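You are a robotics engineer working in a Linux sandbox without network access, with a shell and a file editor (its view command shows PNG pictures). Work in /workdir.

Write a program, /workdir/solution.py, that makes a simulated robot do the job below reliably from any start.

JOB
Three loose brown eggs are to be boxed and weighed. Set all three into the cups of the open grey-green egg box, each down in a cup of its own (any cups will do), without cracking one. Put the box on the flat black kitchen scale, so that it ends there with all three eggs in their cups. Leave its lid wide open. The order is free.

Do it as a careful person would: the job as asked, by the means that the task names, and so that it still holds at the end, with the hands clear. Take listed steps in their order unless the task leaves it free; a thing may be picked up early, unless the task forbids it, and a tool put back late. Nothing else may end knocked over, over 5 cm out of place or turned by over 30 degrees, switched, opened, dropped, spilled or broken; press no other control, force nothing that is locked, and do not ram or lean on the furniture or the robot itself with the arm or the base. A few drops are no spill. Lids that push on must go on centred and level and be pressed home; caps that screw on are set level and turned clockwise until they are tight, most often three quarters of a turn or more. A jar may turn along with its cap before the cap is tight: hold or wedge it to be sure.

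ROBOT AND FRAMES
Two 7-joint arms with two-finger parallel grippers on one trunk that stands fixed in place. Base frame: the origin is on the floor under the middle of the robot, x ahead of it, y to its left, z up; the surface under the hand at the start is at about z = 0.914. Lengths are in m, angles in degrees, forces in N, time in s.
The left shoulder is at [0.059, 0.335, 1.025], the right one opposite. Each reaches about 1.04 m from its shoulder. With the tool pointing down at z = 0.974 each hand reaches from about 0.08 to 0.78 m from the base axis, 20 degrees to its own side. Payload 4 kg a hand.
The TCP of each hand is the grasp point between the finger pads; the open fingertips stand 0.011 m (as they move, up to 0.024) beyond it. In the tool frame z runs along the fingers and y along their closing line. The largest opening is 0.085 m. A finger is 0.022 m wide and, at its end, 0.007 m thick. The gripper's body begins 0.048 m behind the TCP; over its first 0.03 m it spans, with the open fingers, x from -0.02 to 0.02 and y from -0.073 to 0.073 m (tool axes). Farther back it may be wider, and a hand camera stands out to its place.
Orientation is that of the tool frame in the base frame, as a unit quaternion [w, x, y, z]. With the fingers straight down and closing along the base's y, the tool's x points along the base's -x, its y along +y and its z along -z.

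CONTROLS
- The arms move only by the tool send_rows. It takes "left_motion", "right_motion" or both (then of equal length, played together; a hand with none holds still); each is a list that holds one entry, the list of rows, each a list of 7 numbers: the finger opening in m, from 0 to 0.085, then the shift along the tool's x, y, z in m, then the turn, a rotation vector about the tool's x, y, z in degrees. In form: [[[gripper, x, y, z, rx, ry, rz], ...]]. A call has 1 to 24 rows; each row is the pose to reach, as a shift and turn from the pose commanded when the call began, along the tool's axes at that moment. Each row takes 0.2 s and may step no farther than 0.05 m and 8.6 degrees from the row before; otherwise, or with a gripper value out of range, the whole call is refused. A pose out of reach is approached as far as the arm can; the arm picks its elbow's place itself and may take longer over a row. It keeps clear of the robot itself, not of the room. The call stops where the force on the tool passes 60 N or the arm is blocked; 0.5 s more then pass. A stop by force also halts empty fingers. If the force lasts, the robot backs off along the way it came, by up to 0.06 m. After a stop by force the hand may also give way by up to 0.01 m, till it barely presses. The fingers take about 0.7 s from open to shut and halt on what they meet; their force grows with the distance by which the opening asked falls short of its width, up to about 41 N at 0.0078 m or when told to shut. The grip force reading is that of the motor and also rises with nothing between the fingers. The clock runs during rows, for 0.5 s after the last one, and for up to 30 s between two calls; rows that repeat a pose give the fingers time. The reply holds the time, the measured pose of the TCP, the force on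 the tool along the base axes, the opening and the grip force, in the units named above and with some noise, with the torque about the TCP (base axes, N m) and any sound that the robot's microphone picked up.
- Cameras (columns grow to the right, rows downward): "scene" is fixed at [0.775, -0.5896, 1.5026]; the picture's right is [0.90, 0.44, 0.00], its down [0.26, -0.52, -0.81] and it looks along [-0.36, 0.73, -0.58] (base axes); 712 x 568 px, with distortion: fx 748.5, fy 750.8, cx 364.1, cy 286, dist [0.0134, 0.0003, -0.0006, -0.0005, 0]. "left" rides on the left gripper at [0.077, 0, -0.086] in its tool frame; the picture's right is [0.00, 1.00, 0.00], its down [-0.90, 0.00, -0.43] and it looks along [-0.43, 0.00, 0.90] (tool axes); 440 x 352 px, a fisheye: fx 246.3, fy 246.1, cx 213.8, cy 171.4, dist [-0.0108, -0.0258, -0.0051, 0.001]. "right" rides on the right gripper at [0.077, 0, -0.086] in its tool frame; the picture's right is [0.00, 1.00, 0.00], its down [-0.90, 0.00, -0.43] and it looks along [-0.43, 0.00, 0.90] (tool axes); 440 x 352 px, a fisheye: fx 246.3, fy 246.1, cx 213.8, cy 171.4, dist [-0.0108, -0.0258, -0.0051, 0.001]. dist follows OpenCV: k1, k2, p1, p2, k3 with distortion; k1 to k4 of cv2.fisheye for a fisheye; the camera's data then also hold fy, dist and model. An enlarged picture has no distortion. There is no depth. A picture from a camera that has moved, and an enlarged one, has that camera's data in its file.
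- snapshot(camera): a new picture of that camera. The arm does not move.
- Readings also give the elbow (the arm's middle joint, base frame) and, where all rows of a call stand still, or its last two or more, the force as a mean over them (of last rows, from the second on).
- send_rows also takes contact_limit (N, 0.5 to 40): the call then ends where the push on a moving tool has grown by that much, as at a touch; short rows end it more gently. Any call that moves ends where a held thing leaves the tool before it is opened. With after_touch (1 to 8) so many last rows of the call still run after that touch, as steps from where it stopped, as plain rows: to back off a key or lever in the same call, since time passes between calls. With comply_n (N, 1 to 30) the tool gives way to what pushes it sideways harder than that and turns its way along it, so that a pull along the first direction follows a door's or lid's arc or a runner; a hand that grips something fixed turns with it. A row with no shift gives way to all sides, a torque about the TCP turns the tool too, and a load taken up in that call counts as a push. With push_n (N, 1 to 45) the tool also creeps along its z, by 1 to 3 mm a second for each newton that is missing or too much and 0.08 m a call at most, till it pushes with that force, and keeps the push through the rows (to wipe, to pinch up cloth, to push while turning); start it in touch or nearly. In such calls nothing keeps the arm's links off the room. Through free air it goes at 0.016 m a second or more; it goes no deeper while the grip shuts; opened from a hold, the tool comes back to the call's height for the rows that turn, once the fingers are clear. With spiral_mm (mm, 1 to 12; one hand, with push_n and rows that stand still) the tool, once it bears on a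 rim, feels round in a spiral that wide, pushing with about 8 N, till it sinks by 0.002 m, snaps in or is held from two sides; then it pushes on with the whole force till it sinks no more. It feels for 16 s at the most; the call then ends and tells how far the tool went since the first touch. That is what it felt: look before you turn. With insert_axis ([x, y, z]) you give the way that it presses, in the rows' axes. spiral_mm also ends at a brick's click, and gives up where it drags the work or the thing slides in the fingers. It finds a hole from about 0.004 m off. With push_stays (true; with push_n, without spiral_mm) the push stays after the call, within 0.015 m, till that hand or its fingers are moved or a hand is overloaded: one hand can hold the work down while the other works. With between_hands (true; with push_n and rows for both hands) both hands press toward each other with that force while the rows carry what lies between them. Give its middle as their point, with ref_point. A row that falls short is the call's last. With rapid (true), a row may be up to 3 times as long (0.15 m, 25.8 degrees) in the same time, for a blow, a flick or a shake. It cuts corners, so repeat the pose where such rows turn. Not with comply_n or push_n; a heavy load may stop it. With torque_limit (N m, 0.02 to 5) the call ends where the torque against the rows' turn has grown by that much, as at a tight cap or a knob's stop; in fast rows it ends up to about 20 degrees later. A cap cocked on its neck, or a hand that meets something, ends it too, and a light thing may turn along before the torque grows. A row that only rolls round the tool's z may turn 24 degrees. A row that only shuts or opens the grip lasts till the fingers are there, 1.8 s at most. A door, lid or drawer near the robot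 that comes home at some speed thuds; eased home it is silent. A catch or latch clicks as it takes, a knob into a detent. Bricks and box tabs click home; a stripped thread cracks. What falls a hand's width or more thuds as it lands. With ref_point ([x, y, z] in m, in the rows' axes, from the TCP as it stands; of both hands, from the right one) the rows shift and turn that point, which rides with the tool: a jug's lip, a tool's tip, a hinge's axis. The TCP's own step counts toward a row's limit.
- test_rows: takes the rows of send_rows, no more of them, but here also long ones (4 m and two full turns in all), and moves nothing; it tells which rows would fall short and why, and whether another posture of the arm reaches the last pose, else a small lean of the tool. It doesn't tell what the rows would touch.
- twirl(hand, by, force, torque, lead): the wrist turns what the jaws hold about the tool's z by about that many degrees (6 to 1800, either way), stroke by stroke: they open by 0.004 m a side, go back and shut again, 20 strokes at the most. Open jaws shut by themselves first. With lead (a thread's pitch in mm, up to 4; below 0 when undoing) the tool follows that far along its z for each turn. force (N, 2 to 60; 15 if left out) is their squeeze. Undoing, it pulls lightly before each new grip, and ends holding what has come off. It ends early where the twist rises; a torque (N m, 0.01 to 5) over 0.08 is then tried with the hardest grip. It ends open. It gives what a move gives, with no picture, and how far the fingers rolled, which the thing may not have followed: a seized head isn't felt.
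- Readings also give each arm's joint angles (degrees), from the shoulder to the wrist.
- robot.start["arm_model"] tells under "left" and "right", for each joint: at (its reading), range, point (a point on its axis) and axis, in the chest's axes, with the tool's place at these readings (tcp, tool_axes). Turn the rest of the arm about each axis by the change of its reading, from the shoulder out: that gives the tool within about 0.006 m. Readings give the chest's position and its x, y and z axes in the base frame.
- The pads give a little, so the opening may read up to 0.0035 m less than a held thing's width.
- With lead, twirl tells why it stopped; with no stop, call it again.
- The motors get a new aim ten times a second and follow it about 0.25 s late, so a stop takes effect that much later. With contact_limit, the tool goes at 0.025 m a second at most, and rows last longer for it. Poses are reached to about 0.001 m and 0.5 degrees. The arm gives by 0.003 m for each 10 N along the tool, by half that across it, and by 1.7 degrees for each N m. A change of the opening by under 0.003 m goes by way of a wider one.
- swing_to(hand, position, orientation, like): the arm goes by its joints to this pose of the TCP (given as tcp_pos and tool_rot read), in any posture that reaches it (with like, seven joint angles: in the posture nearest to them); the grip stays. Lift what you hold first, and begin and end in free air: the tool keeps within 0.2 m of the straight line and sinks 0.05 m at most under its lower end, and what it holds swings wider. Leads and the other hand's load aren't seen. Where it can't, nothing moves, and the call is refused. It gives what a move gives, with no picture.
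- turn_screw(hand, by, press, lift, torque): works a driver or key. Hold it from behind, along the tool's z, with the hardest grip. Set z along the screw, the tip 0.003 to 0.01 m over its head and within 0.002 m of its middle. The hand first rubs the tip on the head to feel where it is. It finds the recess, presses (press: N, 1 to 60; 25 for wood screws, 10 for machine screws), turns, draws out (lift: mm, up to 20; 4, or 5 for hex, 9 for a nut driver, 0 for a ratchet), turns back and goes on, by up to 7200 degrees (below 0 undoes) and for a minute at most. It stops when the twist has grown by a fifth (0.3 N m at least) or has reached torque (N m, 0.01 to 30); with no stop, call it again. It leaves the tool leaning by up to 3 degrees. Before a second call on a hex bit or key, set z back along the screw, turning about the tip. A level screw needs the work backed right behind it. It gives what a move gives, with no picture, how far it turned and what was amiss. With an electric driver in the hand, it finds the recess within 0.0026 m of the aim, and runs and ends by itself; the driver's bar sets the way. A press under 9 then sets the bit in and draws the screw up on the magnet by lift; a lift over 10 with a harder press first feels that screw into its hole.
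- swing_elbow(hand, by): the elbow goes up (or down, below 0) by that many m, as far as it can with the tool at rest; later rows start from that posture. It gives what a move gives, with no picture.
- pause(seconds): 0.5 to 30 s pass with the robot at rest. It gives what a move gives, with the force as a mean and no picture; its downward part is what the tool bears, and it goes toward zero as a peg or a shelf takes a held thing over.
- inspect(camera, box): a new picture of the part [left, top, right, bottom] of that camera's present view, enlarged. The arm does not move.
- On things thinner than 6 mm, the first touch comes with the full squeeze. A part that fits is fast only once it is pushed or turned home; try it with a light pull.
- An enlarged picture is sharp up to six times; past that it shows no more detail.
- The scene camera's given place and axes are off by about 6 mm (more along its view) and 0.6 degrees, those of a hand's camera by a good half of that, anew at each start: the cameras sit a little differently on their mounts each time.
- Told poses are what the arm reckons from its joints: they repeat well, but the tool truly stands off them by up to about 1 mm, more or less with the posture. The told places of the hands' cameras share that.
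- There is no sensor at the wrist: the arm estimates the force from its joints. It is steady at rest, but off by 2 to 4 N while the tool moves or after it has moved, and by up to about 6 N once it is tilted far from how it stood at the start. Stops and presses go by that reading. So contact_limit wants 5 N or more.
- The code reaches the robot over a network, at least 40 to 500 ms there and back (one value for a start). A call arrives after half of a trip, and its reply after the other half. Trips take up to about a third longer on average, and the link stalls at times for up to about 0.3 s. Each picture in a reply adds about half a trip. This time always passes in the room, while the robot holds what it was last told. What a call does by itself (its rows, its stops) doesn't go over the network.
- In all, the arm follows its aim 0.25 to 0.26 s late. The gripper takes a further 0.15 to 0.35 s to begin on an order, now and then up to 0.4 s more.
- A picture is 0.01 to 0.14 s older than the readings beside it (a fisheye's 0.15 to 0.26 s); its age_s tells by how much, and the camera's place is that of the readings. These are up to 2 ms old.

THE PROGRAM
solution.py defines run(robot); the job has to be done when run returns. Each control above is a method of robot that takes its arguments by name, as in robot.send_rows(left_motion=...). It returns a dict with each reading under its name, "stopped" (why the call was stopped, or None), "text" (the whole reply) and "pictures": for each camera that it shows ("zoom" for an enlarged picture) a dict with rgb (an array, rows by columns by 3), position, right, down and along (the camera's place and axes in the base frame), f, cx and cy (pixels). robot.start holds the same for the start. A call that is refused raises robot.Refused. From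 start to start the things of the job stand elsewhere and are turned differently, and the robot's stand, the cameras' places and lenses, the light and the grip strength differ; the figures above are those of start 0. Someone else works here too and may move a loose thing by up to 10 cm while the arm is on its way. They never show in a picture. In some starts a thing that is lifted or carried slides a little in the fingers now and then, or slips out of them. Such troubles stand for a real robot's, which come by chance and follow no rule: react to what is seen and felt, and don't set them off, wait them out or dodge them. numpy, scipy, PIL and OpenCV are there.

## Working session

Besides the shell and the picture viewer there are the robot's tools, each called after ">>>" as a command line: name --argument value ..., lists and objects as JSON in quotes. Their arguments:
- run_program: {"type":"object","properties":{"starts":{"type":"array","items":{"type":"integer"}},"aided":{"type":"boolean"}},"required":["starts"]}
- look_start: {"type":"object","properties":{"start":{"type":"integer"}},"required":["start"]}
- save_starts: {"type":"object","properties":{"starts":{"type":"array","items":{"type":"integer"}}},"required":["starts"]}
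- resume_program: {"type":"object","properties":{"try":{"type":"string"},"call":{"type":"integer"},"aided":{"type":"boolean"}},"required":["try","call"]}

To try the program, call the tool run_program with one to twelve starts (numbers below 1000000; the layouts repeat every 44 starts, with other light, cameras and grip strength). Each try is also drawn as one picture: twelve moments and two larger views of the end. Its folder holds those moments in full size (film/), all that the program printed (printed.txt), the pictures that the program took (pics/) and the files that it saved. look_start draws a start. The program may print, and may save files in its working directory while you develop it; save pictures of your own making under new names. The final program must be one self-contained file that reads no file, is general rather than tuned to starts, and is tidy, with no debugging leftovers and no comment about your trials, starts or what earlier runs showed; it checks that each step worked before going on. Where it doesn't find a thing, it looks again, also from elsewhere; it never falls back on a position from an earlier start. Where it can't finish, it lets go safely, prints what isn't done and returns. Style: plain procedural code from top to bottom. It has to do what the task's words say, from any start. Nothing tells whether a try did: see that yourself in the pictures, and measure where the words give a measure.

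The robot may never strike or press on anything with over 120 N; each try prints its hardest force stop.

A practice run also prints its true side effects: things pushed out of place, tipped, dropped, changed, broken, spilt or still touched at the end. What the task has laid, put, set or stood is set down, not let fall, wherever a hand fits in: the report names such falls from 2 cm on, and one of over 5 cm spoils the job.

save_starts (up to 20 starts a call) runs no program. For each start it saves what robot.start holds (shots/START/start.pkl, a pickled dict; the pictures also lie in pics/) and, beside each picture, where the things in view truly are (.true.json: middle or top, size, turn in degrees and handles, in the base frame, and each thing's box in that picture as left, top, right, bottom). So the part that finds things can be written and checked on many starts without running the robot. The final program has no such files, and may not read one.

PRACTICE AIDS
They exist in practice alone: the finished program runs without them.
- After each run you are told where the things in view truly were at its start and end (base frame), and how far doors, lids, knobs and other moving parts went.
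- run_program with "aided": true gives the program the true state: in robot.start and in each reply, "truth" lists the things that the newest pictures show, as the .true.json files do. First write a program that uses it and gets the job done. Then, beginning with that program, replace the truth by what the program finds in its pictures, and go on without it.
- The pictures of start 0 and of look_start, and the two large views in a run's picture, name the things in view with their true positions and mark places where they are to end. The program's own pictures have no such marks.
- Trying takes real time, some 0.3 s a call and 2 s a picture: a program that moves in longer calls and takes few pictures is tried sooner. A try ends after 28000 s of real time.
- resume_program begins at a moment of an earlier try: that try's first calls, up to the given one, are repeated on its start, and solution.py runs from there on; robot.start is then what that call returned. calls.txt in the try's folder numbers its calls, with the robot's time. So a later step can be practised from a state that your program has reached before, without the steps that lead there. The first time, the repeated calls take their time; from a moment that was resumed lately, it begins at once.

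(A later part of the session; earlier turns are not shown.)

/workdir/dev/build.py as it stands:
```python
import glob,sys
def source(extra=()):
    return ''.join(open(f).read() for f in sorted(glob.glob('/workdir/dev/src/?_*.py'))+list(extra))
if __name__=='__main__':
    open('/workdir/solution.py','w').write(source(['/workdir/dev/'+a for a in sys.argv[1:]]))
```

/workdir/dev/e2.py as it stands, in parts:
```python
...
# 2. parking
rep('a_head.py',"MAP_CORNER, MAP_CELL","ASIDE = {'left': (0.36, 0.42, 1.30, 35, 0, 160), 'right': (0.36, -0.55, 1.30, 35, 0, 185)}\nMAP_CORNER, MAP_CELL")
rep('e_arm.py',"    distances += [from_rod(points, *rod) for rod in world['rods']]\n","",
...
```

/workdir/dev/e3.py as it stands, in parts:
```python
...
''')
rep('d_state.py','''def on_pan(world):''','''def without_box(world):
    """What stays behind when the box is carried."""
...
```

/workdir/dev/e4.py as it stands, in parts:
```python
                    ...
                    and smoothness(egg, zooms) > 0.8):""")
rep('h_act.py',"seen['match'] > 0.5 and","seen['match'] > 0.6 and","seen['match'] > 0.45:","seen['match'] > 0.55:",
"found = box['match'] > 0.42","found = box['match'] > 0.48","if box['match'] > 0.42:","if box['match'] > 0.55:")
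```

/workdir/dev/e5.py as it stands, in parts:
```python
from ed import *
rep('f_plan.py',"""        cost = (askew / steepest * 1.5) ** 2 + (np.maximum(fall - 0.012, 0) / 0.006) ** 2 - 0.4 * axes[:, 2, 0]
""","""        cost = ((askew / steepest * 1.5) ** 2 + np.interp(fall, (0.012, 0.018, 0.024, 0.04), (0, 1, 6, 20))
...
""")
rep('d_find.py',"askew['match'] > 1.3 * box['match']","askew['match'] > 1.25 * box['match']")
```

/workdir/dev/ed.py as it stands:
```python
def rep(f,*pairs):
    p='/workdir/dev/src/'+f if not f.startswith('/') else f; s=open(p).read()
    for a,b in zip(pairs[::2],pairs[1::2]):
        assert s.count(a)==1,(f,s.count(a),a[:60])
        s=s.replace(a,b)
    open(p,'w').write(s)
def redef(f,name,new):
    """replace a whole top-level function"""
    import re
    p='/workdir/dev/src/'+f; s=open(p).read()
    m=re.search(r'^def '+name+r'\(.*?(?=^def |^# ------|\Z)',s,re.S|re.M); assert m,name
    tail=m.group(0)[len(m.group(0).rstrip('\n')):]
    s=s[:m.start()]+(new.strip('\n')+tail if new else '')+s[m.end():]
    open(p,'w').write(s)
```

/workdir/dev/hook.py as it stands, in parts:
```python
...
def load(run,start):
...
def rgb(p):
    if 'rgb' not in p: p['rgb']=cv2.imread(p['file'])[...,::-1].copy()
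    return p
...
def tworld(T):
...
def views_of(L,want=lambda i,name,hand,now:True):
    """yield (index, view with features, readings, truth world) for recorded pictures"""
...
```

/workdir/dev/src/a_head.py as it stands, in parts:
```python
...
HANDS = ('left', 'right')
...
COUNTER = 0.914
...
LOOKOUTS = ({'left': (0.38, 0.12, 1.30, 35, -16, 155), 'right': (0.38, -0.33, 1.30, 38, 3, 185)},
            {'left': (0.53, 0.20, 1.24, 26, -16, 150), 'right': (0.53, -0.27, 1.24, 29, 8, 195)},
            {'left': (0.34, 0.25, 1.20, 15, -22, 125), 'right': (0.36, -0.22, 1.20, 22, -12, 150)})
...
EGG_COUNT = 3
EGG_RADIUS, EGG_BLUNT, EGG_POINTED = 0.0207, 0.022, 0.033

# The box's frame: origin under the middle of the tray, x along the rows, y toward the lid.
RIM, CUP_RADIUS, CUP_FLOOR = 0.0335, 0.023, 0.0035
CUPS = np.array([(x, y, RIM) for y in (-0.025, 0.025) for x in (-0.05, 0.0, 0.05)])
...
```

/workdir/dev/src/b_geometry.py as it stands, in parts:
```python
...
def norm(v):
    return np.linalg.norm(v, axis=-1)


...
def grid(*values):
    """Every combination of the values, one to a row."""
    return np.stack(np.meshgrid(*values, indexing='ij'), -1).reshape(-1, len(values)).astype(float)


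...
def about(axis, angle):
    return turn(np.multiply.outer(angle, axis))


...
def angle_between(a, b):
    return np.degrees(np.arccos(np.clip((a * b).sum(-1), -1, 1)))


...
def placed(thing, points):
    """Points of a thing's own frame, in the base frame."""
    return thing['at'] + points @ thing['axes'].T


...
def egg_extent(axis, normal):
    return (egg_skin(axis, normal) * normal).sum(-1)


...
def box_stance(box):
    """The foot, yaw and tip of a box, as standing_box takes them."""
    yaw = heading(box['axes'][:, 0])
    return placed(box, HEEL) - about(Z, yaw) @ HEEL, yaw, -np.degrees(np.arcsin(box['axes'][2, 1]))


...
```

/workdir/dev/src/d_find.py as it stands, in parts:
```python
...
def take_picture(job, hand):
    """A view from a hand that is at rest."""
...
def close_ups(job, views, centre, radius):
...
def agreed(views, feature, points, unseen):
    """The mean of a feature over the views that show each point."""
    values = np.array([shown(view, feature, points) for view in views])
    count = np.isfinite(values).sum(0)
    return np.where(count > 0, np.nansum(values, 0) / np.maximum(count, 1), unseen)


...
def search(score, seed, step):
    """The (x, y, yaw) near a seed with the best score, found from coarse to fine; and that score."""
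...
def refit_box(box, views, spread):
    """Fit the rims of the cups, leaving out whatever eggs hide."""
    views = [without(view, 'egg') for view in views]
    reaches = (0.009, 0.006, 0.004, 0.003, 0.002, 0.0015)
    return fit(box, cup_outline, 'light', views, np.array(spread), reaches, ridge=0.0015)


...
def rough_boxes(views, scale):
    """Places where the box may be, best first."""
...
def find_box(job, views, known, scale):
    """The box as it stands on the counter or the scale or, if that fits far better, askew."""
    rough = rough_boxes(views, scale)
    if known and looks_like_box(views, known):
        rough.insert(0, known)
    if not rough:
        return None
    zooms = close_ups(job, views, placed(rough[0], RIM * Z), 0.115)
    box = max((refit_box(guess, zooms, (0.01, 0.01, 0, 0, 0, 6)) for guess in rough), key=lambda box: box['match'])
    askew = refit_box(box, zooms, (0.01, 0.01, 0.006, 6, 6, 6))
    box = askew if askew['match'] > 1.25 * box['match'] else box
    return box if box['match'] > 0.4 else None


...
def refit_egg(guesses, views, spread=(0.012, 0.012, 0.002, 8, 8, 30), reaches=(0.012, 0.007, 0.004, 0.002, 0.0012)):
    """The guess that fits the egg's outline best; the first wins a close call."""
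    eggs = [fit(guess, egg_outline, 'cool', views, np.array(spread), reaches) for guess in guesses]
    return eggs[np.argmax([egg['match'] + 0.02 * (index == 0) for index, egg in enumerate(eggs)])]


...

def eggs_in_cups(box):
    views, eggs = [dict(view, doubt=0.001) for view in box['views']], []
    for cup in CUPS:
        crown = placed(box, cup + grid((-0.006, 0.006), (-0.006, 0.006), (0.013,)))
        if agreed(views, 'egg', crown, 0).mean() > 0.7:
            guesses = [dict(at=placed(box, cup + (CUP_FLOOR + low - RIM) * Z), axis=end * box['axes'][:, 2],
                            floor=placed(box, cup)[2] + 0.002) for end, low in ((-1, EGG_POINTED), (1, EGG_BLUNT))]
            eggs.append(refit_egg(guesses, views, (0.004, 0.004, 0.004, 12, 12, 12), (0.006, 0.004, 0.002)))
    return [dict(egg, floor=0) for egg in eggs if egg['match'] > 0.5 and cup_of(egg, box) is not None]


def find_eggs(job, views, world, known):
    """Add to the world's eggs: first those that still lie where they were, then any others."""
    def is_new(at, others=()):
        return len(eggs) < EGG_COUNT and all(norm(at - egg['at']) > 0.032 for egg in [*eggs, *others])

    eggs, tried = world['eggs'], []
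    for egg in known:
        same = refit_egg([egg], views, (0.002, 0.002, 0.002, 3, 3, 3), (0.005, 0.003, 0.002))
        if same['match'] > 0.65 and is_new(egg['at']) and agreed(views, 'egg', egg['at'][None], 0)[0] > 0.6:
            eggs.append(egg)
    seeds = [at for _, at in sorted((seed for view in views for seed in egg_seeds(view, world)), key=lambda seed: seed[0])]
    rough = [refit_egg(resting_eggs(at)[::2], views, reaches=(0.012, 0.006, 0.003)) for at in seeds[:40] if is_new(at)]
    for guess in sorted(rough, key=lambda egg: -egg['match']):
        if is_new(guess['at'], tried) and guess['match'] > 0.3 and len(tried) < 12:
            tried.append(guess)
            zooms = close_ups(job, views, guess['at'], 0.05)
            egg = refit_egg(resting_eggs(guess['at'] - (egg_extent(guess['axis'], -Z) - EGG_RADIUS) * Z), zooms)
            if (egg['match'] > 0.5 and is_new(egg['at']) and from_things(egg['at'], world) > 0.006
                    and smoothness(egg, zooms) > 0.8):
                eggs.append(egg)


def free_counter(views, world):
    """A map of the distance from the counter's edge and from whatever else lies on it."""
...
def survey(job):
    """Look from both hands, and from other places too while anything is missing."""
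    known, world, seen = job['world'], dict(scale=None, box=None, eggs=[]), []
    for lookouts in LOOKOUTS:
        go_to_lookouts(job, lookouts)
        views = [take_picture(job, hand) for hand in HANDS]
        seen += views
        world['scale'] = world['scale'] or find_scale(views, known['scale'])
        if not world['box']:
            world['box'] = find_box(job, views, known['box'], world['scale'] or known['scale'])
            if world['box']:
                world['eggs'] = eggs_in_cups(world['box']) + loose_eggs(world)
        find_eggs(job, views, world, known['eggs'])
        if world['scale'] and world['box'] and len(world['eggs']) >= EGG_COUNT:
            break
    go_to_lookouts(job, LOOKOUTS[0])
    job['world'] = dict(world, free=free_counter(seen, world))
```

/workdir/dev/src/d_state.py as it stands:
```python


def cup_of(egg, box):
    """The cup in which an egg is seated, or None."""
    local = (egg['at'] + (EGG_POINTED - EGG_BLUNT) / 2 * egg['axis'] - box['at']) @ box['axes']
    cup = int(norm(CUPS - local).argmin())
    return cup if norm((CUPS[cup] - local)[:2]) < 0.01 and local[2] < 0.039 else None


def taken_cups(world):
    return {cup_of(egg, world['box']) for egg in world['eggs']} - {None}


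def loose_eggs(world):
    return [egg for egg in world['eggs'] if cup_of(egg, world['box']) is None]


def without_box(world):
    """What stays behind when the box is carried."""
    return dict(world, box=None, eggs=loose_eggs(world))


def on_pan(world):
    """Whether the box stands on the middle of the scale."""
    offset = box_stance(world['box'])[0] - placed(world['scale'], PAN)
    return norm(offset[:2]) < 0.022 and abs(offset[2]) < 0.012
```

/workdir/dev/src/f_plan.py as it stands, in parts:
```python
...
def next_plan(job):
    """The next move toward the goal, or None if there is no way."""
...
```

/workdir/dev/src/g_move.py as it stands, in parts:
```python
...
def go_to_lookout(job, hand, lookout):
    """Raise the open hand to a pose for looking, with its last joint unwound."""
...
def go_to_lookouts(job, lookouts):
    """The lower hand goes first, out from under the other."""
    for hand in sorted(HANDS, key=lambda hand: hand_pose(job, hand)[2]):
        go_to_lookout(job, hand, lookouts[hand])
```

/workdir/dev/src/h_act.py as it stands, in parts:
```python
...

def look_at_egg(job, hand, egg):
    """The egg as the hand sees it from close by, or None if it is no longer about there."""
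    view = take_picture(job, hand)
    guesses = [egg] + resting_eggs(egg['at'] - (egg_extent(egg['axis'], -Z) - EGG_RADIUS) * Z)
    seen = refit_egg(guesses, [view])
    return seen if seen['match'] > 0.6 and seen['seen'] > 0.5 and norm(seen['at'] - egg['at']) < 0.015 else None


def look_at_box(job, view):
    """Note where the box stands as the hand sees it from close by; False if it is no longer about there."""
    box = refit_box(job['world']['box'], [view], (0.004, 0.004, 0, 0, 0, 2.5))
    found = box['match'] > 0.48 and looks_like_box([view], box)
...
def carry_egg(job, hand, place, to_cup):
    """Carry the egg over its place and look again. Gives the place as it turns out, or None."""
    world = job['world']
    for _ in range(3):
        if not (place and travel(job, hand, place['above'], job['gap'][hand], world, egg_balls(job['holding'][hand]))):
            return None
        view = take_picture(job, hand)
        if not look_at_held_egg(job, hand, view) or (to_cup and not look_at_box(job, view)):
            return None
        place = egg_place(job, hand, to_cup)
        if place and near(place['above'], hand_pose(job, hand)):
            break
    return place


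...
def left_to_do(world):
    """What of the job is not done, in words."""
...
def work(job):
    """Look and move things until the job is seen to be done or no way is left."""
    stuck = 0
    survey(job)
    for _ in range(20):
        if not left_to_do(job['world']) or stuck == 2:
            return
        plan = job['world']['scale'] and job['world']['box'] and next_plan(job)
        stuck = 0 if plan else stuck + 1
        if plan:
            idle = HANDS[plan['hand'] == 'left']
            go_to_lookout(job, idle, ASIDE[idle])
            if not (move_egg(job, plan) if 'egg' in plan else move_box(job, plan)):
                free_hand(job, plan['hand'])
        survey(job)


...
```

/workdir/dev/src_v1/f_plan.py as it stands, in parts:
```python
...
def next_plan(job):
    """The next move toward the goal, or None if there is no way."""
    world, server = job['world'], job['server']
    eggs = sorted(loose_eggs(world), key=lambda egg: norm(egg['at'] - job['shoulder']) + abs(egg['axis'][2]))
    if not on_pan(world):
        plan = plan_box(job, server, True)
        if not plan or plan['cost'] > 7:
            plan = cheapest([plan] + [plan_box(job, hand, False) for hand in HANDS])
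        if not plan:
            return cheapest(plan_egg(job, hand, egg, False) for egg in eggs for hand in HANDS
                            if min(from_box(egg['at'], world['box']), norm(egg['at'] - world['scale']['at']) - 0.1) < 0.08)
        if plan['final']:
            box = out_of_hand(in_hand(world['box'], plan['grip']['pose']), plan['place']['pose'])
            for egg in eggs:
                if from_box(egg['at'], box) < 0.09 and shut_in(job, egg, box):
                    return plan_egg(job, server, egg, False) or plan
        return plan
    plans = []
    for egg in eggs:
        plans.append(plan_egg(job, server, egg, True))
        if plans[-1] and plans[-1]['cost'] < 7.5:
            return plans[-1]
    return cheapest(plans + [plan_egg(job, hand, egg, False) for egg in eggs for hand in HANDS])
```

View /workdir/dev/a.png

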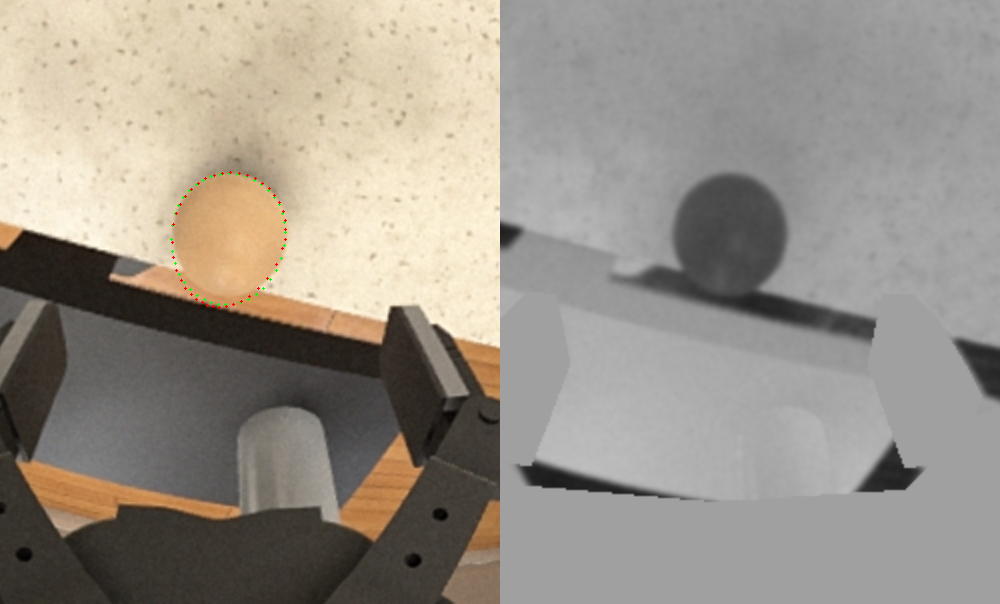

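```bash
cd /workdir/dev; python - <<'E'
import glob,re,numpy as np
n=0
for d in sorted(glob.glob('/workdir/runs/0[012]*')):
    f=glob.glob(d+'/**/log.txt',recursive=True)
    if not f or int(d.split('/')[-1][:3])<13: continue
    eggs=[]
    for l in open(f[0]):
        if 'survey' in l: eggs=[]
        m=re.search(r'\[([-\d., ]+)\] ax\[([-\d., ]+)\] m([\d.]+) err\[([-\d, ]+)\] (\d+)d',l)
        if not m: continue
        e=(np.array(eval(m[1])),np.array(eval(m[2])),float(m[3]),m[4],int(m[5]))
        if l.startswith('     egg'): eggs.append(e)
        elif 'look_at_egg' in l and eggs:
            n+=1; p=min(eggs,key=lambda p:np.linalg.norm(p[0]-e[0])); a=np.degrees(np.arccos(np.clip(p[1]@e[1]/np.linalg.norm(p[1])/np.linalg.norm(e[1]),-1,1)))
            if a>20 or e[2]<0.85: print(d[-12:],f'turn {a:.0f}','survey',p[1],p[2],p[3],p[4],'hover',e[1],e[2],e[3],e[4])
print(n)
E
```

```text
/014_start48 turn 0 survey [-0.2  0.9 -0.3] 0.89 0, 1, 1 18 hover [-0.2  0.9 -0.3] 0.74 1, 0, 0 20
/014_start49 turn 0 survey [ 0.1 -1.  -0.2] 0.93 -1, 0, -1 12 hover [ 0.1 -1.  -0.2] 0.8 0, 0, -1 13
/014_start53 turn 12 survey [-0.1 -1.  -0.2] 0.76 -1, 0, -1 19 hover [ 0.1 -1.  -0.3] 0.82 0, 0, -1 13
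/015_start56 turn 5 survey [ 0.5  0.8 -0.1] 0.9 0, -2, -1 17 hover [ 0.6  0.8 -0.1] 0.63 -2, -1, -1 18
/015_start62 turn 0 survey [-0.1 -1.  -0.3] 0.88 0, 0, -1 16 hover [-0.1 -1.  -0.3] 0.75 0, 0, -1 14
/015_start63 turn 6 survey [-0.  0.  1.] 0.77 -1, 0, 0 1 hover [-0.  -0.1  1. ] 0.82 1, 0, 1 4
/018_start83 turn 96 survey [0. 0. 1.] 0.99 0, 1, 2 1 hover [-1.  -0.1 -0.1] 0.83 -6, -2, -5 82
167
```

```bash
cd /workdir/dev; python - <<'E'
from ed import *
redef('h_act.py','look_at_egg','''
def look_at_egg(job, hand, egg):
    """The egg as the hand sees it from close by, or None if it is no longer about there.

    One view tells little of how an egg lies, so another way of lying has to fit far better to count.
    """
    views = [take_picture(job, hand)]
    same, other = refit_egg([egg], views, (0.012, 0.012, 0.002, 4, 4, 15)), refit_egg(resting_eggs(egg), views)
    seen = other if other['match'] > same['match'] + 0.2 else same
    return seen if seen['match'] > 0.6 and seen['seen'] > 0.5 and norm(seen['at'] - egg['at']) < 0.015 else None
''')
redef('d_find.py','resting_eggs','''
def resting_eggs(egg):
    """The ways in which an egg may rest on the same spot as this one: lying, or on its blunt end."""
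    spot = egg['at'] - egg_extent(egg['axis'], -Z) * Z
    return [dict(at=spot + egg_extent(axis, -Z) * Z, axis=axis)
            for axis in (*about(Z, np.arange(0, 360, 60)) @ about(Y, 8) @ X, Z)]
''')
rep('d_find.py',"refit_egg(resting_eggs(at)[::2], views, reaches=(0.012, 0.006, 0.003)) for at in seeds[:40] if is_new(at)]",
 "refit_egg(resting_eggs(dict(at=at, axis=X))[::2], views, reaches=(0.012, 0.006, 0.003))\n             for at in seeds[:40] if is_new(at)]",
 "resting_eggs(guess['at'] - (egg_extent(guess['axis'], -Z) - EGG_RADIUS) * Z)","resting_eggs(guess)")
E
cat > seat.py <<'E'
from hook import *
import sys
def cases(run,st):
    L=load(run,st)
    snaps=[i for i,(n,k,r) in enumerate(L) if n=='snapshot' and k['camera']=='right' and L[i-1][0]=='snapshot']
    last=snaps[-1]; idx=[i for i in (last+1,last+2) if i<len(L) and L[i][0]=='inspect']
    V=list(views_of(L,lambda i,n,h,now:i in idx))
    if not V: return
    w=V[0][3]
    if not w['box']: return
    box=refit_box(w['box'],[v for _,v,_,_ in V],(0.01,0.01,0,0,0,6))
    views=[dict(v,doubt=0.001) for v in box['views']]
    for cup in CUPS:
        crown=placed(box,cup+grid((-0.006,0.006),(-0.006,0.006),(0.013,)))
        if agreed(views,'egg',crown,0).mean()>0.7:
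            t=min(w['eggs'],key=lambda e:norm(e['centre']-placed(box,cup)))
            yield box,views,cup,t
if __name__=='__main__':
  for run,sts in ((18,(83,)),(17,range(68,80)),(15,range(56,68))):
    for st in sts:
      out=[]
      for box,views,cup,t in cases(run,st):
        fl=placed(box,cup)[2]+0.002
        up=refit_egg([dict(at=placed(box,cup+(CUP_FLOOR+low-RIM)*Z),axis=end*box['axes'][:,2],floor=fl) for end,low in ((-1,EGG_POINTED),(1,EGG_BLUNT))],views,(0.004,0.004,0.004,12,12,12),(0.006,0.004,0.002))
        ly=refit_egg([dict(at=placed(box,cup+0.0085*Z)-0.0055*a,axis=a,floor=fl) for a in about(Z,np.arange(0,360,45))@about(Y,20)@X],views,(0.004,0.004,0.002,12,12,20),(0.006,0.004,0.002))
        lz=lambda e:1000*((e['at']+0.0055*e['axis']-box['at'])@box['axes'])[2]
        out.append(f"|T z{1000*(t['centre'][2]-0.932):.0f} t{angle_between(abs(t['axis']),Z):.0f}: up {up['match']:.2f} z{lz(up):.0f} t{angle_between(abs(up['axis']),Z):.0f} ly {ly['match']:.2f} z{lz(ly):.0f} t{angle_between(abs(ly['axis']),Z):.0f}")
      print(st,*out)
E
OMP_NUM_THREADS=1 python seat.py
```

```text
83 |T z31 t14: up 0.99 z33 t1 ly 0.96 z37 t59 |T z30 t24: up 0.99 z31 t1 ly 0.96 z38 t65 |T z42 t64: up 0.98 z35 t1 ly 0.95 z41 t65
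68 |T z31 t11: up 0.99 z32 t1 ly 0.95 z37 t59 |T z31 t11: up 0.99 z32 t6 ly 0.75 z40 t57 |T z31 t11: up 0.99 z32 t2 ly 0.85 z36 t58
69 |T z31 t11: up 1.00 z33 t1 ly 0.96 z39 t63 |T z31 t6: up 0.99 z32 t1 ly 0.95 z38 t62 |T z31 t10: up 0.99 z32 t4 ly 0.78 z40 t69
70 |T z31 t2: up 0.98 z30 t1 ly 0.94 z37 t57 |T z31 t11: up 0.99 z32 t0 ly 0.94 z38 t65 |T z30 t20: up 0.99 z32 t2 ly 0.93 z37 t61
71 |T z31 t13: up 0.99 z32 t2 ly 0.96 z39 t61 |T z31 t11: up 0.99 z33 t1 ly 0.95 z39 t67 |T z31 t7: up 0.99 z33 t4 ly 0.81 z41 t69
72 |T z31 t16: up 0.94 z25 t5 ly 0.56 z39 t59 |T z31 t9: up 0.96 z25 t1 ly 0.78 z35 t62 |T z31 t9: up 0.95 z25 t2 ly 0.63 z39 t65
73 |T z31 t11: up 0.99 z33 t1 ly 0.98 z40 t68 |T z31 t6: up 0.99 z33 t1 ly 0.92 z38 t56 |T z31 t17: up 0.97 z29 t2 ly 0.72 z36 t67
74 |T z31 t5: up 0.66 z25 t2 ly 0.54 z39 t55 |T z31 t7: up 0.60 z35 t3 ly 0.65 z40 t55 |T z31 t8: up 0.60 z34 t2 ly 0.65 z42 t69
75 |T z31 t3: up 0.99 z33 t1 ly 0.97 z39 t64 |T z31 t11: up 0.99 z33 t1 ly 0.97 z40 t67 |T z31 t7: up 0.99 z33 t3 ly 0.87 z38 t59
76 |T z30 t23: up 0.99 z32 t2 ly 0.95 z38 t64 |T z31 t7: up 0.99 z32 t1 ly 0.96 z38 t59 |T z31 t20: up 0.98 z28 t1 ly 0.52 z38 t63
77 |T z31 t9: up 0.99 z33 t1 ly 0.94 z38 t69 |T z30 t21: up 0.99 z31 t1 ly 0.96 z38 t68 |T z31 t11: up 0.99 z33 t3 ly 0.84 z37 t58
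78 |T z31 t8: up 0.99 z33 t2 ly 0.81 z38 t56 |T z30 t24: up 0.99 z32 t2 ly 0.95 z37 t58 |T z31 t9: up 0.97 z32 t1 ly 0.93 z39 t66
79 |T z31 t12: up 0.59 z30 t1 ly 0.58 z40 t69 |T z31 t12: up 0.66 z25 t2 ly 0.54 z39 t61 |T z30 t23: up 0.63 z32 t1 ly 0.68 z41 t61
56 |T z31 t10: up 0.91 z24 t1 ly 0.50 z40 t59 |T z31 t12: up 0.91 z28 t4 ly 0.90 z36 t63 |T z31 t9: up 0.87 z26 t2 ly 0.76 z36 t67
57 |T z31 t9: up 0.91 z32 t1 ly 0.93 z39 t64 |T z31 t7: up 1.00 z32 t3 ly 0.87 z37 t56 |T z31 t13: up 0.99 z32 t1 ly 0.83 z36 t55
58 |T z31 t5: up 0.82 z26 t4 ly 0.66 z39 t61 |T z30 t24: up 0.94 z28 t8 ly 0.65 z40 t67 |T z31 t8: up 0.90 z27 t5 ly 0.67 z39 t67
59 |T z30 t24: up 0.99 z31 t1 ly 0.96 z38 t65 |T z31 t12: up 0.99 z32 t1 ly 0.97 z38 t61 |T z33 t17: up 0.98 z30 t3 ly 0.69 z41 t65
60 |T z31 t13: up 0.95 z31 t2 ly 0.81 z39 t61 |T z31 t5: up 0.99 z32 t1 ly 0.96 z38 t58 |T z31 t13: up 0.99 z32 t5 ly 0.77 z39 t62
61 |T z31 t8: up 0.99 z32 t2 ly 0.95 z38 t62 |T z30 t23: up 0.99 z31 t1 ly 0.89 z37 t56 |T z29 t25: up 0.99 z31 t2 ly 0.91 z38 t62
62 |T z31 t10: up 0.98 z30 t1 ly 0.80 z37 t63 |T z31 t20: up 0.99 z32 t1 ly 0.91 z37 t67 |T z30 t24: up 0.99 z31 t0 ly 0.96 z38 t67
63 |T z32 t2: up 0.95 z31 t2 ly 0.72 z37 t58 |T z31 t8: up 0.99 z33 t1 ly 0.96 z39 t63 |T z31 t14: up 0.99 z32 t6 ly 0.84 z38 t62
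64 |T z31 t10: up 0.98 z32 t1 ly 0.97 z39 t68 |T z31 t6: up 0.99 z33 t0 ly 0.96 z39 t60 |T z31 t11: up 0.99 z32 t7 ly 0.68 z41 t67
65 |T z31 t14: up 0.99 z31 t7 ly 0.89 z38 t62 |T z30 t19: up 1.00 z32 t0 ly 0.94 z38 t66 |T z31 t14: up 0.99 z31 t1 ly 0.96 z39 t69
66 |T z31 t17: up 0.99 z32 t1 ly 0.96 z38 t57 |T z30 t18: up 0.99 z33 t1 ly 0.96 z38 t62 |T z31 t14: up 0.99 z32 t5 ly 0.75 z41 t68
67 |T z32 t6: up 0.98 z32 t4 ly 0.76 z40 t67 |T z31 t8: up 0.99 z33 t1 ly 0.95 z37 t58 |T z31 t8: up 0.99 z33 t1 ly 0.97 z40 t70
```

```bash
cd /workdir/dev; python - <<'E'
from ed import *
redef('d_find.py','eggs_in_cups','''
def egg_at_cup(box, cup):
    """The egg at a cup of a box that was just fitted, or None: seated or, if that fits clearly better, lying across."""
    views, rim, up = [dict(view, doubt=0.001) for view in box['views']], placed(box, cup), box['axes'][:, 2]
    if agreed(views, 'egg', rim + 0.013 * up + grid((-0.006, 0.006), (-0.006, 0.006), (0,)), 0).mean() < 0.7:
        return None
    seated = [dict(at=rim + (CUP_FLOOR + low - RIM) * up, axis=end * up) for end, low in ((-1, EGG_POINTED), (1, EGG_BLUNT))]
    lying = [dict(at=rim + 0.0085 * up - EGG_OFFSET * axis, axis=axis)
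             for axis in about(Z, np.arange(0, 360, 45)) @ about(Y, 20) @ X]
    seated, lying = (refit_egg([dict(guess, floor=rim[2] + 0.002) for guess in guesses], views,
                               (0.004, 0.004, depth, 12, 12, 16), (0.006, 0.004, 0.002))
                     for guesses, depth in ((seated, 0.004), (lying, 0.001)))
    egg = lying if lying['match'] > seated['match'] + 0.15 else seated
    return dict(egg, floor=0) if egg['match'] > 0.5 else None


def eggs_in_cups(box):
    return [egg for egg in (egg_at_cup(box, cup) for cup in CUPS) if egg and cup_of(egg, box) is not None]


def look_into_box(job):
    """Look straight down on the full box: only from there does an egg that lies across its cup show as such."""
    world, hand = job['world'], job['server']
    middle = placed(world['box'], RIM * Z)
    go_to_lookout(job, hand, (*(middle + (-0.08, 0, 0.17)), 15, 0, 180))
    box = refit_box(world['box'], close_ups(job, [take_picture(job, hand)], middle, 0.1), (0.004, 0.004, 0, 0, 0, 2.5))
    if box['match'] > 0.48:
        world.update(box=box, eggs=[egg_at_cup(box, CUPS[cup_of(egg, world['box'])]) or egg for egg in world['eggs']])
''')
rep('a_head.py',"EGG_RADIUS, EGG_BLUNT, EGG_POINTED = 0.0207, 0.022, 0.033\n","EGG_RADIUS, EGG_BLUNT, EGG_POINTED = 0.0207, 0.022, 0.033\nEGG_OFFSET = (EGG_POINTED - EGG_BLUNT) / 2  # from there to the middle of its length\n")
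rep('d_state.py',"(EGG_POINTED - EGG_BLUNT) / 2 * egg['axis']","EGG_OFFSET * egg['axis']")
rep('d_find.py',"""    go_to_lookouts(job, LOOKOUTS[0])
    job['world'] = dict(world, free=free_counter(seen, world))
""","""    job['world'] = dict(world, free=free_counter(seen, world))
    if world['scale']:
        job['server'] = min(HANDS, key=lambda hand: norm(job['arms'][hand]['point'][1] - world['scale']['at']))
    if not left_to_do(world):
        look_into_box(job)
    go_to_lookouts(job, LOOKOUTS[0])
""")
rep('f_plan.py',"""    world = job['world']
    job['server'] = server = min(HANDS, key=lambda hand: norm(job['arms'][hand]['point'][1] - world['scale']['at']))
""","""    world, server = job['world'], job['server']
""")
rep('h_act.py',"""        if not left_to_do(job['world']) or stuck == 2:
            return
        plan = job['world']['scale'] and job['world']['box'] and next_plan(job)
        stuck = 0 if plan else stuck + 1
""","""        if not left_to_do(job['world']):
            return
        plan = job['world']['scale'] and job['world']['box'] and next_plan(job)
        stuck = 0 if plan else stuck + 1
        if stuck == 3:
            return
""")
E
cut -c1-200 /workdir/runs/018_start82/log.txt | tail -32
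cat > v82.py <<'E'
from hook import *
import time
L=load(18,82)
snaps=[i for i,(n,k,r) in enumerate(L) if n=='snapshot' and k['camera']=='right' and L[i-1][0]=='snapshot' and i>30]
print(snaps)
for s in snaps:
    idx=[s-1,s]+[i for i in (s+1,s+2) if L[i][0]=='inspect']
    V=list(views_of(L,lambda i,n,h,now:i in idx)); views=[v for i,v,_,_ in V if i<=s]; zooms=[v for i,v,_,_ in V if i>s] or views
    w=V[0][3]; t=[t for t in L[s][2]['truth']+L[s-1][2]['truth'] if t['name']=='egg box'][0]
    sc=w['scale'] or tworld(L[s-1][2]['truth'])['scale']
    rough=rough_boxes(views,sc); print(s,len(zooms),t['centre'],t['yaw'],t['tilt'])
    for g in rough:
        b=refit_box(g,zooms,(0.01,0.01,0,0,0,6)); o=f"  rough {placed(g,0.017*Z)} y{box_stance(g)[1]:.0f} t{box_stance(g)[2]:.0f} m{b['match']:.2f} |"
        for roll in (0,8,-8):
            h=dict(g,axes=g['axes']@about(Y,roll)); h['at']=g['at']+(COUNTER+0.009-box_stance(g)[0][2])*Z*(roll!=0)
            a=refit_box(h,zooms,(0.01,0.01,0.006,6,6,6)); o+=f" {roll}: m{a['match']:.2f} e{np.round(1000*(placed(a,0.017*Z)-t['centre']))}"
        print(o)
E
OMP_NUM_THREADS=1 python v82.py
```

```text
[33 34s] survey (7s) None 
     scale [0.7, 0.231, 0.914] y-0 m0.69 err[-5, 1, 0]
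     box [0.651, -0.088, 0.914] y-110 t16 m0.83 err[-4, 0, -2] y0 t-0
     egg [0.374, -0.147, 0.936] ax[0.0, 0.0, 1.0] m0.99 err[-1, 1, 1] 1d cup None
     egg [0.471, -0.071, 0.933] ax[0.8, 0.6, -0.2] m0.97 err[-2, -1, -1] 19d cup None
     egg [0.606, -0.297, 0.933] ax[-0.5, -0.8, -0.1] m0.99 err[-1, -2, 0] 15d cup None
[33 34s] next_plan (0s) box left final=True cost 4.3 grip [0.69, -0.07, 0.96, 15.04, -5.45, 160.09] place [0.74, 0.26, 0.97, 22.0, -0.0, 180.0] cup None
[36 40s] look_at_box (0s) True m0.87 s1.12
[39 46s] lower (0s) True off [0.2, -0.7, -0.3] gap 28.5 F 0.0 w [1.1, 0.3, -0.8]
[41 49s] take_box (0s) box left final=True cost 3.0 grip [0.69, -0.07, 0.96, 15.03, -5.47, 160.0] place [0.74, 0.26, 0.97, 22.0, -0.0, 180.0] cup None
     [0.655, -0.087, 0.914] y-110 t16 m0.87 err[0, 2, -39] y-0 t3 gap 18.7 F 37.5 w [2.0, -0.2, 0.5]
[44 54s] FAULT 2
[44 54s] carry_box (0s) None [0.689, 0.088, 0.964] y-99 t13 m0.00 err[-3, 4, 42] y2 t-2
[46 57s] free_hand (0s) !!
[67 84s] survey (3s) None 
     scale [0.7, 0.231, 0.914] y-0 m0.69 err[-5, 1, 0]
     box None
     egg [0.374, -0.147, 0.936] ax[0.0, 0.0, 1.0] m0.99 err[-1, 1, 1] 1d cup None
     egg [0.471, -0.071, 0.933] ax[0.8, 0.6, -0.2] m0.97 err[-2, -1, -1] 19d cup None
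     egg [0.606, -0.296, 0.933] ax[-0.5, -0.8, -0.1] m0.99 err[-1, -1, -1] 15d cup None
[89 104s] survey (3s) None 
     scale [0.7, 0.231, 0.914] y-0 m0.69 err[-5, 1, 0]
     box None
     egg [0.374, -0.147, 0.936] ax[0.0, 0.0, 1.0] m0.99 err[-1, 1, 1] 1d cup None
     egg [0.472, -0.071, 0.933] ax[0.8, 0.6, -0.3] m0.97 err[-2, 0, -1] 20d cup None
     egg [0.606, -0.296, 0.933] ax[-0.5, -0.9, -0.1] m0.98 err[-1, -1, -1] 15d cup None
[108 123s] survey (3s) None 
     scale [0.7, 0.231, 0.914] y-0 m0.69 err[-5, 1, 0]
     box [0.682, 0.09, 0.93] y-104 t13 m0.46 err[-11, 4, 7] y-3 t-2
     egg [0.374, -0.147, 0.936] ax[0.0, 0.0, 1.0] m0.99 err[-1, 1, 1] 1d cup None
     egg [0.472, -0.071, 0.933] ax[0.8, 0.6, -0.3] m0.97 err[-2, 0, -1] 20d cup None
     egg [0.606, -0.296, 0.933] ax[-0.5, -0.9, -0.1] m0.98 err[-1, -1, -1] 15d cup None
[50, 58, 64, 69, 79, 85, 91, 99, 105]
50 2 [0.697, 0.083, 0.948] -101.0 15
  rough [0.7   0.082 0.941] y-101 t16 m0.32 | 0: m0.82 e[-5. -0.  0.] 8: m0.54 e[-2. -3.  1.] -8: m0.24 e[-1. -1.  6.]
  rough [0.687 0.085 0.959] y-101 t16 m0.31 | 0: m0.60 e[-8.  1.  5.] 8: m0.84 e[-6. -0.  2.] -8: m0.24 e[-5.  1.  1.]
  rough [0.701 0.083 0.931] y-105 t-0 m0.30 | 0: m0.40 e[ 3. -0. -9.] 8: m0.35 e[ 3. -1. -5.] -8: m0.30 e[ 4. -1. -7.]
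  rough [0.688 0.086 0.949] y-105 t-0 m0.38 | 0: m0.37 e[-4. -1.  2.] 8: m0.26 e[-8.  0. -7.] -8: m0.25 e[-6.  1. -2.]
58 2 [0.697, 0.083, 0.948] -101.0 15
  rough [0.695 0.079 0.941] y-101 t16 m0.34 | 0: m0.80 e[-4.  0. -0.] 8: m0.81 e[-4.  0.  1.] -8: m0.52 e[-3.  0.  1.]
  rough [0.688 0.085 0.959] y-101 t16 m0.33 | 0: m0.56 e[-5.  2.  3.] 8: m0.81 e[-4.  1.  1.] -8: m0.32 e[-5. -0.  0.]
  rough [0.701 0.08  0.931] y-101 t-0 m0.32 | 0: m0.39 e[  2.  -3. -10.] 8: m0.37 e[ 4. -1. -5.] -8: m0.37 e[ 2. -3. -3.]
  rough [0.696 0.086 0.949] y-105 t-0 m0.37 | 0: m0.41 e[-0. -0.  1.] 8: m0.50 e[-1. -0. -2.] -8: m0.33 e[ 0.  0. -5.]
64 1 [0.697, 0.083, 0.948] -101.0 15
  rough [0.71  0.1   0.941] y-109 t16 m0.13 | 0: m0.15 e[16. 22. -6.] 8: m0.14 e[10. 15.  3.] -8: m0.17 e[12. 15.  2.]
  rough [0.706 0.08  0.931] y-105 t-0 m0.23 | 0: m0.28 e[ 13.  -5. -17.] 8: m0.33 e[ 11.  -5. -10.] -8: m0.25 e[ 9. -1. -8.]
  rough [0.683 0.081 0.959] y-105 t16 m0.32 | 0: m0.38 e[-16.   3.  12.] 8: m0.24 e[-9. -1.  3.] -8: m0.21 e[-13.   3.   1.]
  rough [0.692 0.08  0.949] y-98 t-0 m0.26 | 0: m0.27 e[-3.  2.  2.] 8: m0.29 e[ 3. -4. -9.] -8: m0.18 e[-4. -1. -7.]
69 2 [0.697, 0.083, 0.948] -101.0 15
  rough [0.703 0.085 0.941] y-101 t16 m0.32 | 0: m0.83 e[-5.  0. -0.] 8: m0.58 e[-3.  1.  1.] -8: m0.21 e[3. 3. 6.]
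  rough [0.687 0.085 0.959] y-101 t16 m0.30 | 0: m0.58 e[-8.  2.  5.] 8: m0.85 e[-6.  0.  2.] -8: m0.26 e[-5.  1.  0.]
  rough [0.701 0.083 0.931] y-105 t-0 m0.32 | 0: m0.37 e[  4.  -0. -11.] 8: m0.33 e[ 4. -1. -6.] -8: m0.29 e[ 4. -0. -7.]
  rough [0.688 0.086 0.949] y-105 t-0 m0.37 | 0: m0.37 e[-3. -1.  1.] 8: m0.35 e[ 0.  2. -6.] -8: m0.27 e[-5.  1. -4.]
79 2 [0.697, 0.083, 0.948] -101.0 15
  rough [0.695 0.082 0.941] y-101 t16 m0.35 | 0: m0.79 e[-3.  0. -1.] 8: m0.81 e[-3.  0.  1.] -8: m0.33 e[-2.  1.  1.]
  rough [0.688 0.085 0.959] y-101 t16 m0.32 | 0: m0.57 e[-4.  3.  3.] 8: m0.80 e[-4.  1.  1.] -8: m0.32 e[-4.  0. -0.]
  rough [0.701 0.08  0.931] y-101 t-0 m0.32 | 0: m0.41 e[ 2. -3. -9.] 8: m0.53 e[-0. -0. -2.] -8: m0.38 e[ 2. -3. -4.]
  rough [0.696 0.086 0.949] y-105 t-0 m0.38 | 0: m0.41 e[ 0. -0. -0.] 8: m0.54 e[-2. -0. -2.] -8: m0.33 e[-1.  1. -3.]
85 2 [0.697, 0.083, 0.948] -101.0 15
  rough [0.699 0.079 0.941] y-101 t16 m0.24 | 0: m0.74 e[-5.  1.  0.] 8: m0.27 e[-1. -0.  2.] -8: m0.18 e[ 1. -2.  2.]
  rough [0.706 0.08  0.931] y-105 t-0 m0.22 | 0: m0.23 e[ 10.  -5. -14.] 8: m0.31 e[ 6. -2. -6.] -8: m0.24 e[ 8. -2. -8.]
  rough [0.686 0.085 0.959] y-105 t16 m0.21 | 0: m0.26 e[-7.  2.  7.] 8: m0.34 e[-5.  2.  1.] -8: m0.17 e[-8.  3.  1.]
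  rough [0.696 0.086 0.949] y-101 t-0 m0.23 | 0: m0.23 e[-0. -1.  1.] 8: m0.30 e[ 0.  0. -5.] -8: m0.20 e[-2.  2. -5.]
91 2 [0.697, 0.083, 0.948] -101.0 15
  rough [0.7   0.085 0.941] y-101 t16 m0.32 | 0: m0.84 e[-6. -0. -0.] 8: m0.57 e[-2. -0.  1.] -8: m0.21 e[-1. -1.  6.]
  rough [0.687 0.085 0.959] y-101 t16 m0.31 | 0: m0.75 e[-7. -1.  3.] 8: m0.86 e[-7. -0.  2.] -8: m0.23 e[-7.  0.  2.]
  rough [0.701 0.083 0.931] y-105 t-0 m0.29 | 0: m0.40 e[  3.  -1. -10.] 8: m0.35 e[ 3. -1. -6.] -8: m0.31 e[ 3. -1. -8.]
  rough [0.684 0.086 0.949] y-105 t-0 m0.35 | 0: m0.34 e[-6. -0.  3.] 8: m0.27 e[-2.  3. -7.] -8: m0.24 e[-6.  0. -4.]
99 2 [0.697, 0.083, 0.948] -101.0 15
  rough [0.695 0.079 0.941] y-101 t16 m0.33 | 0: m0.77 e[-4.  0. -0.] 8: m0.79 e[-4.  0.  1.] -8: m0.50 e[-4.  0.  1.]
  rough [0.688 0.085 0.959] y-101 t16 m0.34 | 0: m0.58 e[-6.  2.  3.] 8: m0.79 e[-4.  1.  1.] -8: m0.34 e[-5.  0. -0.]
  rough [0.701 0.08  0.931] y-101 t-0 m0.32 | 0: m0.40 e[  2.  -3. -10.] 8: m0.36 e[ 4. -1. -5.] -8: m0.36 e[ 2. -3. -4.]
  rough [0.699 0.09  0.949] y-105 t-0 m0.36 | 0: m0.42 e[-0.  0. -0.] 8: m0.37 e[ 3. -1. -7.] -8: m0.26 e[ 0.  1. -2.]
105 1 [0.697, 0.083, 0.948] -101.0 15
  rough [0.71  0.1   0.941] y-109 t16 m0.15 | 0: m0.17 e[14. 21. -5.] 8: m0.15 e[ 9. 15.  3.] -8: m0.15 e[16. 17.  0.]
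  rough [0.706 0.083 0.931] y-105 t-0 m0.26 | 0: m0.43 e[  8.  -2. -11.] 8: m0.41 e[ 6. -1. -8.] -8: m0.23 e[ 10.  -1. -11.]
  rough [0.683 0.081 0.959] y-105 t16 m0.30 | 0: m0.41 e[-15.   4.  11.] 8: m0.32 e[-7.  2.  1.] -8: m0.26 e[-12.   5.   0.]
  rough [0.699 0.09  0.949] y-101 t-0 m0.26 | 0: m0.33 e[-2.  1.  3.] 8: m0.39 e[ 4. -0. -7.] -8: m0.17 e[-0. 11. -9.]
```

```bash
cd /workdir/dev; python - <<'E'
from ed import *
rep('d_find.py',"""    box = max((refit_box(guess, zooms, (0.01, 0.01, 0, 0, 0, 6)) for guess in rough), key=lambda box: box['match'])
    askew = refit_box(box, zooms, (0.01, 0.01, 0.006, 6, 6, 6))
    box = askew if askew['match'] > 1.25 * box['match'] else box
""","""    standing, askew = (max((refit_box(guess, zooms, spread) for guess in rough), key=lambda box: box['match'])
                       for spread in ((0.01, 0.01, 0, 0, 0, 6), (0.01, 0.01, 0.006, 6, 6, 6)))
    box = askew if askew['match'] > 1.25 * standing['match'] else standing
""")
E
cat > mkresume.py <<'E'
import sys,pickle,base64,zlib
from hook import load,rgb
from build import source
L=load(sys.argv[1],sys.argv[2]); s=L[0][2]
for p in s['pictures'].values(): rgb(p)
s['pictures'].pop('scene')
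blob=base64.b64encode(zlib.compress(pickle.dumps(s))).decode()
open('/workdir/solution.py','w').write(source(['/workdir/dev/log.py'])+f'''

import base64 as _b64, zlib as _z
_work, _run3 = work, run
def work(job):
    job['now'] = job['robot'].pause(seconds=0.5)
    for h in HANDS: job['gap'][h] = job['now'][h + '_finger_gap']
    _work(job)
class _R:
    def __init__(s, r): s.r, s.Refused, s.start = r, r.Refused, _pickle.loads(_z.decompress(_b64.b64decode({blob!r})))
    def __getattr__(s, n): return getattr(s.r, n)
def run(robot): _run3(_R(robot))
''')
E
python mkresume.py 18 83; ls -la /workdir/solution.py
```

```text
-rw-r--r-- 1 agent agent 988956 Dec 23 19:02 /workdir/solution.py
```

>>> resume_program --try "018_start83" --call 105 --aided true

```text
start 83: the program ran to its end; ended at 424 s after 185 calls; force stops 0; side effects: none; picture: runs/038_start83/film.png
truly, at the start (base frame, m): egg middle [0.644, -0.021, 0.933], turned -13.0 degrees; egg box middle [0.447, 0.004, 0.943], turned -90.0 degrees; egg middle [0.361, -0.184, 0.941], turned -44.0 degrees; egg middle [0.457, -0.306, 0.933], turned 143.0 degrees; kitchen scale pan top [0.723, 0.23, 0.932], turned -90.0 degrees; egg box lid middle [0.561, 0.004, 0.935], turned to 150.0 degrees (shut 0.0, open 150.0); tea towel middle [0.449, 0.31, 0.917], its own corners [[0.354, 0.172, 0.915], [0.36, 0.171, 0.917], [0.36, 0.181, 0.918], [0.357, 0.182, 0.919]], 26% lying open; kitchen scale tare button middle [0.619, 0.175, 0.933], slid to -0.0 (shut 0.0, open 0.002); kitchen scale middle [0.705, 0.23, 0.923], turned -90.0 degrees
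truly, at the end (base frame, m): egg middle [0.73, 0.169, 0.963], turned 28.0 degrees; egg box middle [0.726, 0.225, 0.949], turned -58.0 degrees; egg middle [0.771, 0.194, 0.97], turned -15.0 degrees; egg middle [0.719, 0.281, 0.962], turned -139.0 degrees; kitchen scale pan top [0.723, 0.23, 0.932], turned -90.0 degrees; tea towel middle [0.449, 0.31, 0.917], its own corners [[0.354, 0.172, 0.915], [0.36, 0.171, 0.917], [0.36, 0.181, 0.918], [0.357, 0.182, 0.919]], 26% lying open; kitchen scale tare button middle [0.619, 0.175, 0.933], slid to -0.0 (shut 0.0, open 0.002)
truly, parts that move: egg box lid turns from 0 (shut) to 150 (open) degrees: 150 at the start, 150 to 150 on the way, 150 at the end; kitchen scale tare button slides from 0 (shut) to 2 (open) mm: -0 at the start, -0 to -0 on the way, -0 at the end
The box is on the scale with all three eggs in their cups.
```

```bash
cd /workdir/dev; cut -c1-210 $(ls -d /workdir/runs/*_start83 | tail -1)/log.txt; python mkresume.py 18 82
```

```text
[62 263s] survey (14s) None 
     scale [0.711, 0.229, 0.914] y-1 m0.91 err[6, -2, 0]
     box None
     egg [0.728, 0.288, 0.954] ax[0.6, 0.8, -0.1] m0.54 err[14, 11, -9] 78d cup None
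     egg [0.735, 0.172, 0.956] ax[-0.2, 0.0, 1.0] m0.67 err[7, 1, -2] 11d cup None
     egg [0.798, 0.193, 0.951] ax[0.6, -0.8, -0.2] m0.67 err[35, -5, -24] 60d cup None
[116 316s] survey (11s) None 
     scale [0.711, 0.229, 0.914] y-1 m0.91 err[6, -2, 0]
     box [0.736, 0.224, 0.914] y-59 t-0 m0.55 err[13, -2, -18] y-0 t-0
     egg [0.742, 0.167, 0.953] ax[-0.0, 0.0, -1.0] m0.99 err[15, -4, -15] 13d cup 2
     egg [0.733, 0.284, 0.953] ax[-0.0, -0.0, -1.0] m0.98 err[16, 2, -15] 24d cup 3
     egg [0.786, 0.192, 0.956] ax[-0.0, -0.0, -1.0] m0.93 err[20, -2, -24] 63d cup 5
     egg [0.728, 0.288, 0.954] ax[0.6, 0.8, -0.1] m0.54 err[14, 11, -9] 78d cup None
     egg [0.735, 0.172, 0.956] ax[-0.2, 0.0, 1.0] m0.67 err[7, 1, -2] 11d cup None
[116 316s] next_plan (1s) egg left final=False cost 3.4 grip [0.73, 0.29, 0.97, 9.85, 1.71, 236.0] place [0.45, -0.04, 0.95, -0.03, -10.0, 136.0] cup None
[119 324s] look_at_egg (0s) [0.718, 0.28, 0.956] ax[0.0, 0.1, 1.0] m0.96 err[1, -2, 0] 23d
[122 332s]    STOP stopped in row 7 (left hand): the force on the tool changed by as much
[122 332s] drive (0s) short [-0.0, -0.0, 0.019, -0.316, -0.238, -0.248]
[123 333s]    STOP stopped in row 3 (left hand): the force on the tool changed by as much
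[123 333s] drive (0s) short [-0.0, 0.0, 0.018, -0.144, -0.016, 0.115]
[123 333s] lower (0s) False off [-0.2, 0.0, 18.5] gap 59.6 F 0.9 w [-1.3, 1.0, 3.4]
[123 333s] take_egg (1s) None
[125 337s] free_hand (0s) !!
[162 377s] survey (6s) None 
     scale [0.711, 0.229, 0.914] y-1 m0.91 err[6, -2, 0]
     box [0.73, 0.223, 0.925] y-60 t-1 m0.53 err[6, -3, -8] y-1 t-1
     egg [0.725, 0.283, 0.96] ax[0.0, -0.0, -1.0] m0.61 err[8, 0, -8] 22d cup 3
     egg [0.718, 0.28, 0.956] ax[0.0, 0.1, 1.0] m0.96 err[1, -2, 0] 23d cup None
     egg [0.735, 0.172, 0.956] ax[-0.2, 0.0, 1.0] m0.67 err[7, 1, -2] 11d cup 2
[162 377s] next_plan (1s) egg left final=True cost 5.5 grip [0.72, 0.28, 0.97, 6.67, -7.45, 34.9] place [0.68, 0.25, 0.98, 4.23, 2.48, 30.38] cup 0
[165 386s] look_at_egg (0s) [0.72, 0.283, 0.958] ax[0.0, 0.1, 1.0] m0.97 err[4, 1, 1] 22d
[168 393s] lower (0s) True off [0.0, 0.7, 2.5] gap 60.5 F 0.5 w [-1.1, 0.5, 2.3]
[172 399s] grip_egg (0s) True gap 47.2 F 5.8 w [-2.0, 0.2, 8.4]
[173 401s]    STOP stopped in row 3 (left hand): the held thing left the tool; the comman
[173 401s] drive (0s) short [-0.0, -0.001, -0.007, -0.276, 0.52, 0.11]
[173 401s] take_egg (1s) None
[175 404s] free_hand (0s) !!
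[185 424s] survey (2s) None 
     scale [0.711, 0.229, 0.914] y-1 m0.91 err[6, -2, 0]
     box [0.728, 0.223, 0.925] y-58 t-1 m0.85 err[1, -2, -8] y0 t-1
     egg [0.731, 0.169, 0.962] ax[0.0, -0.0, -1.0] m0.99 err[1, 0, -6] 13d cup 2
     egg [0.721, 0.282, 0.961] ax[0.0, -0.0, -1.0] m0.98 err[2, 1, -6] 22d cup 3
     egg [0.777, 0.193, 0.953] ax[-0.1, 0.0, 1.0] m0.91 err[5, -1, -11] 45d cup 5
```

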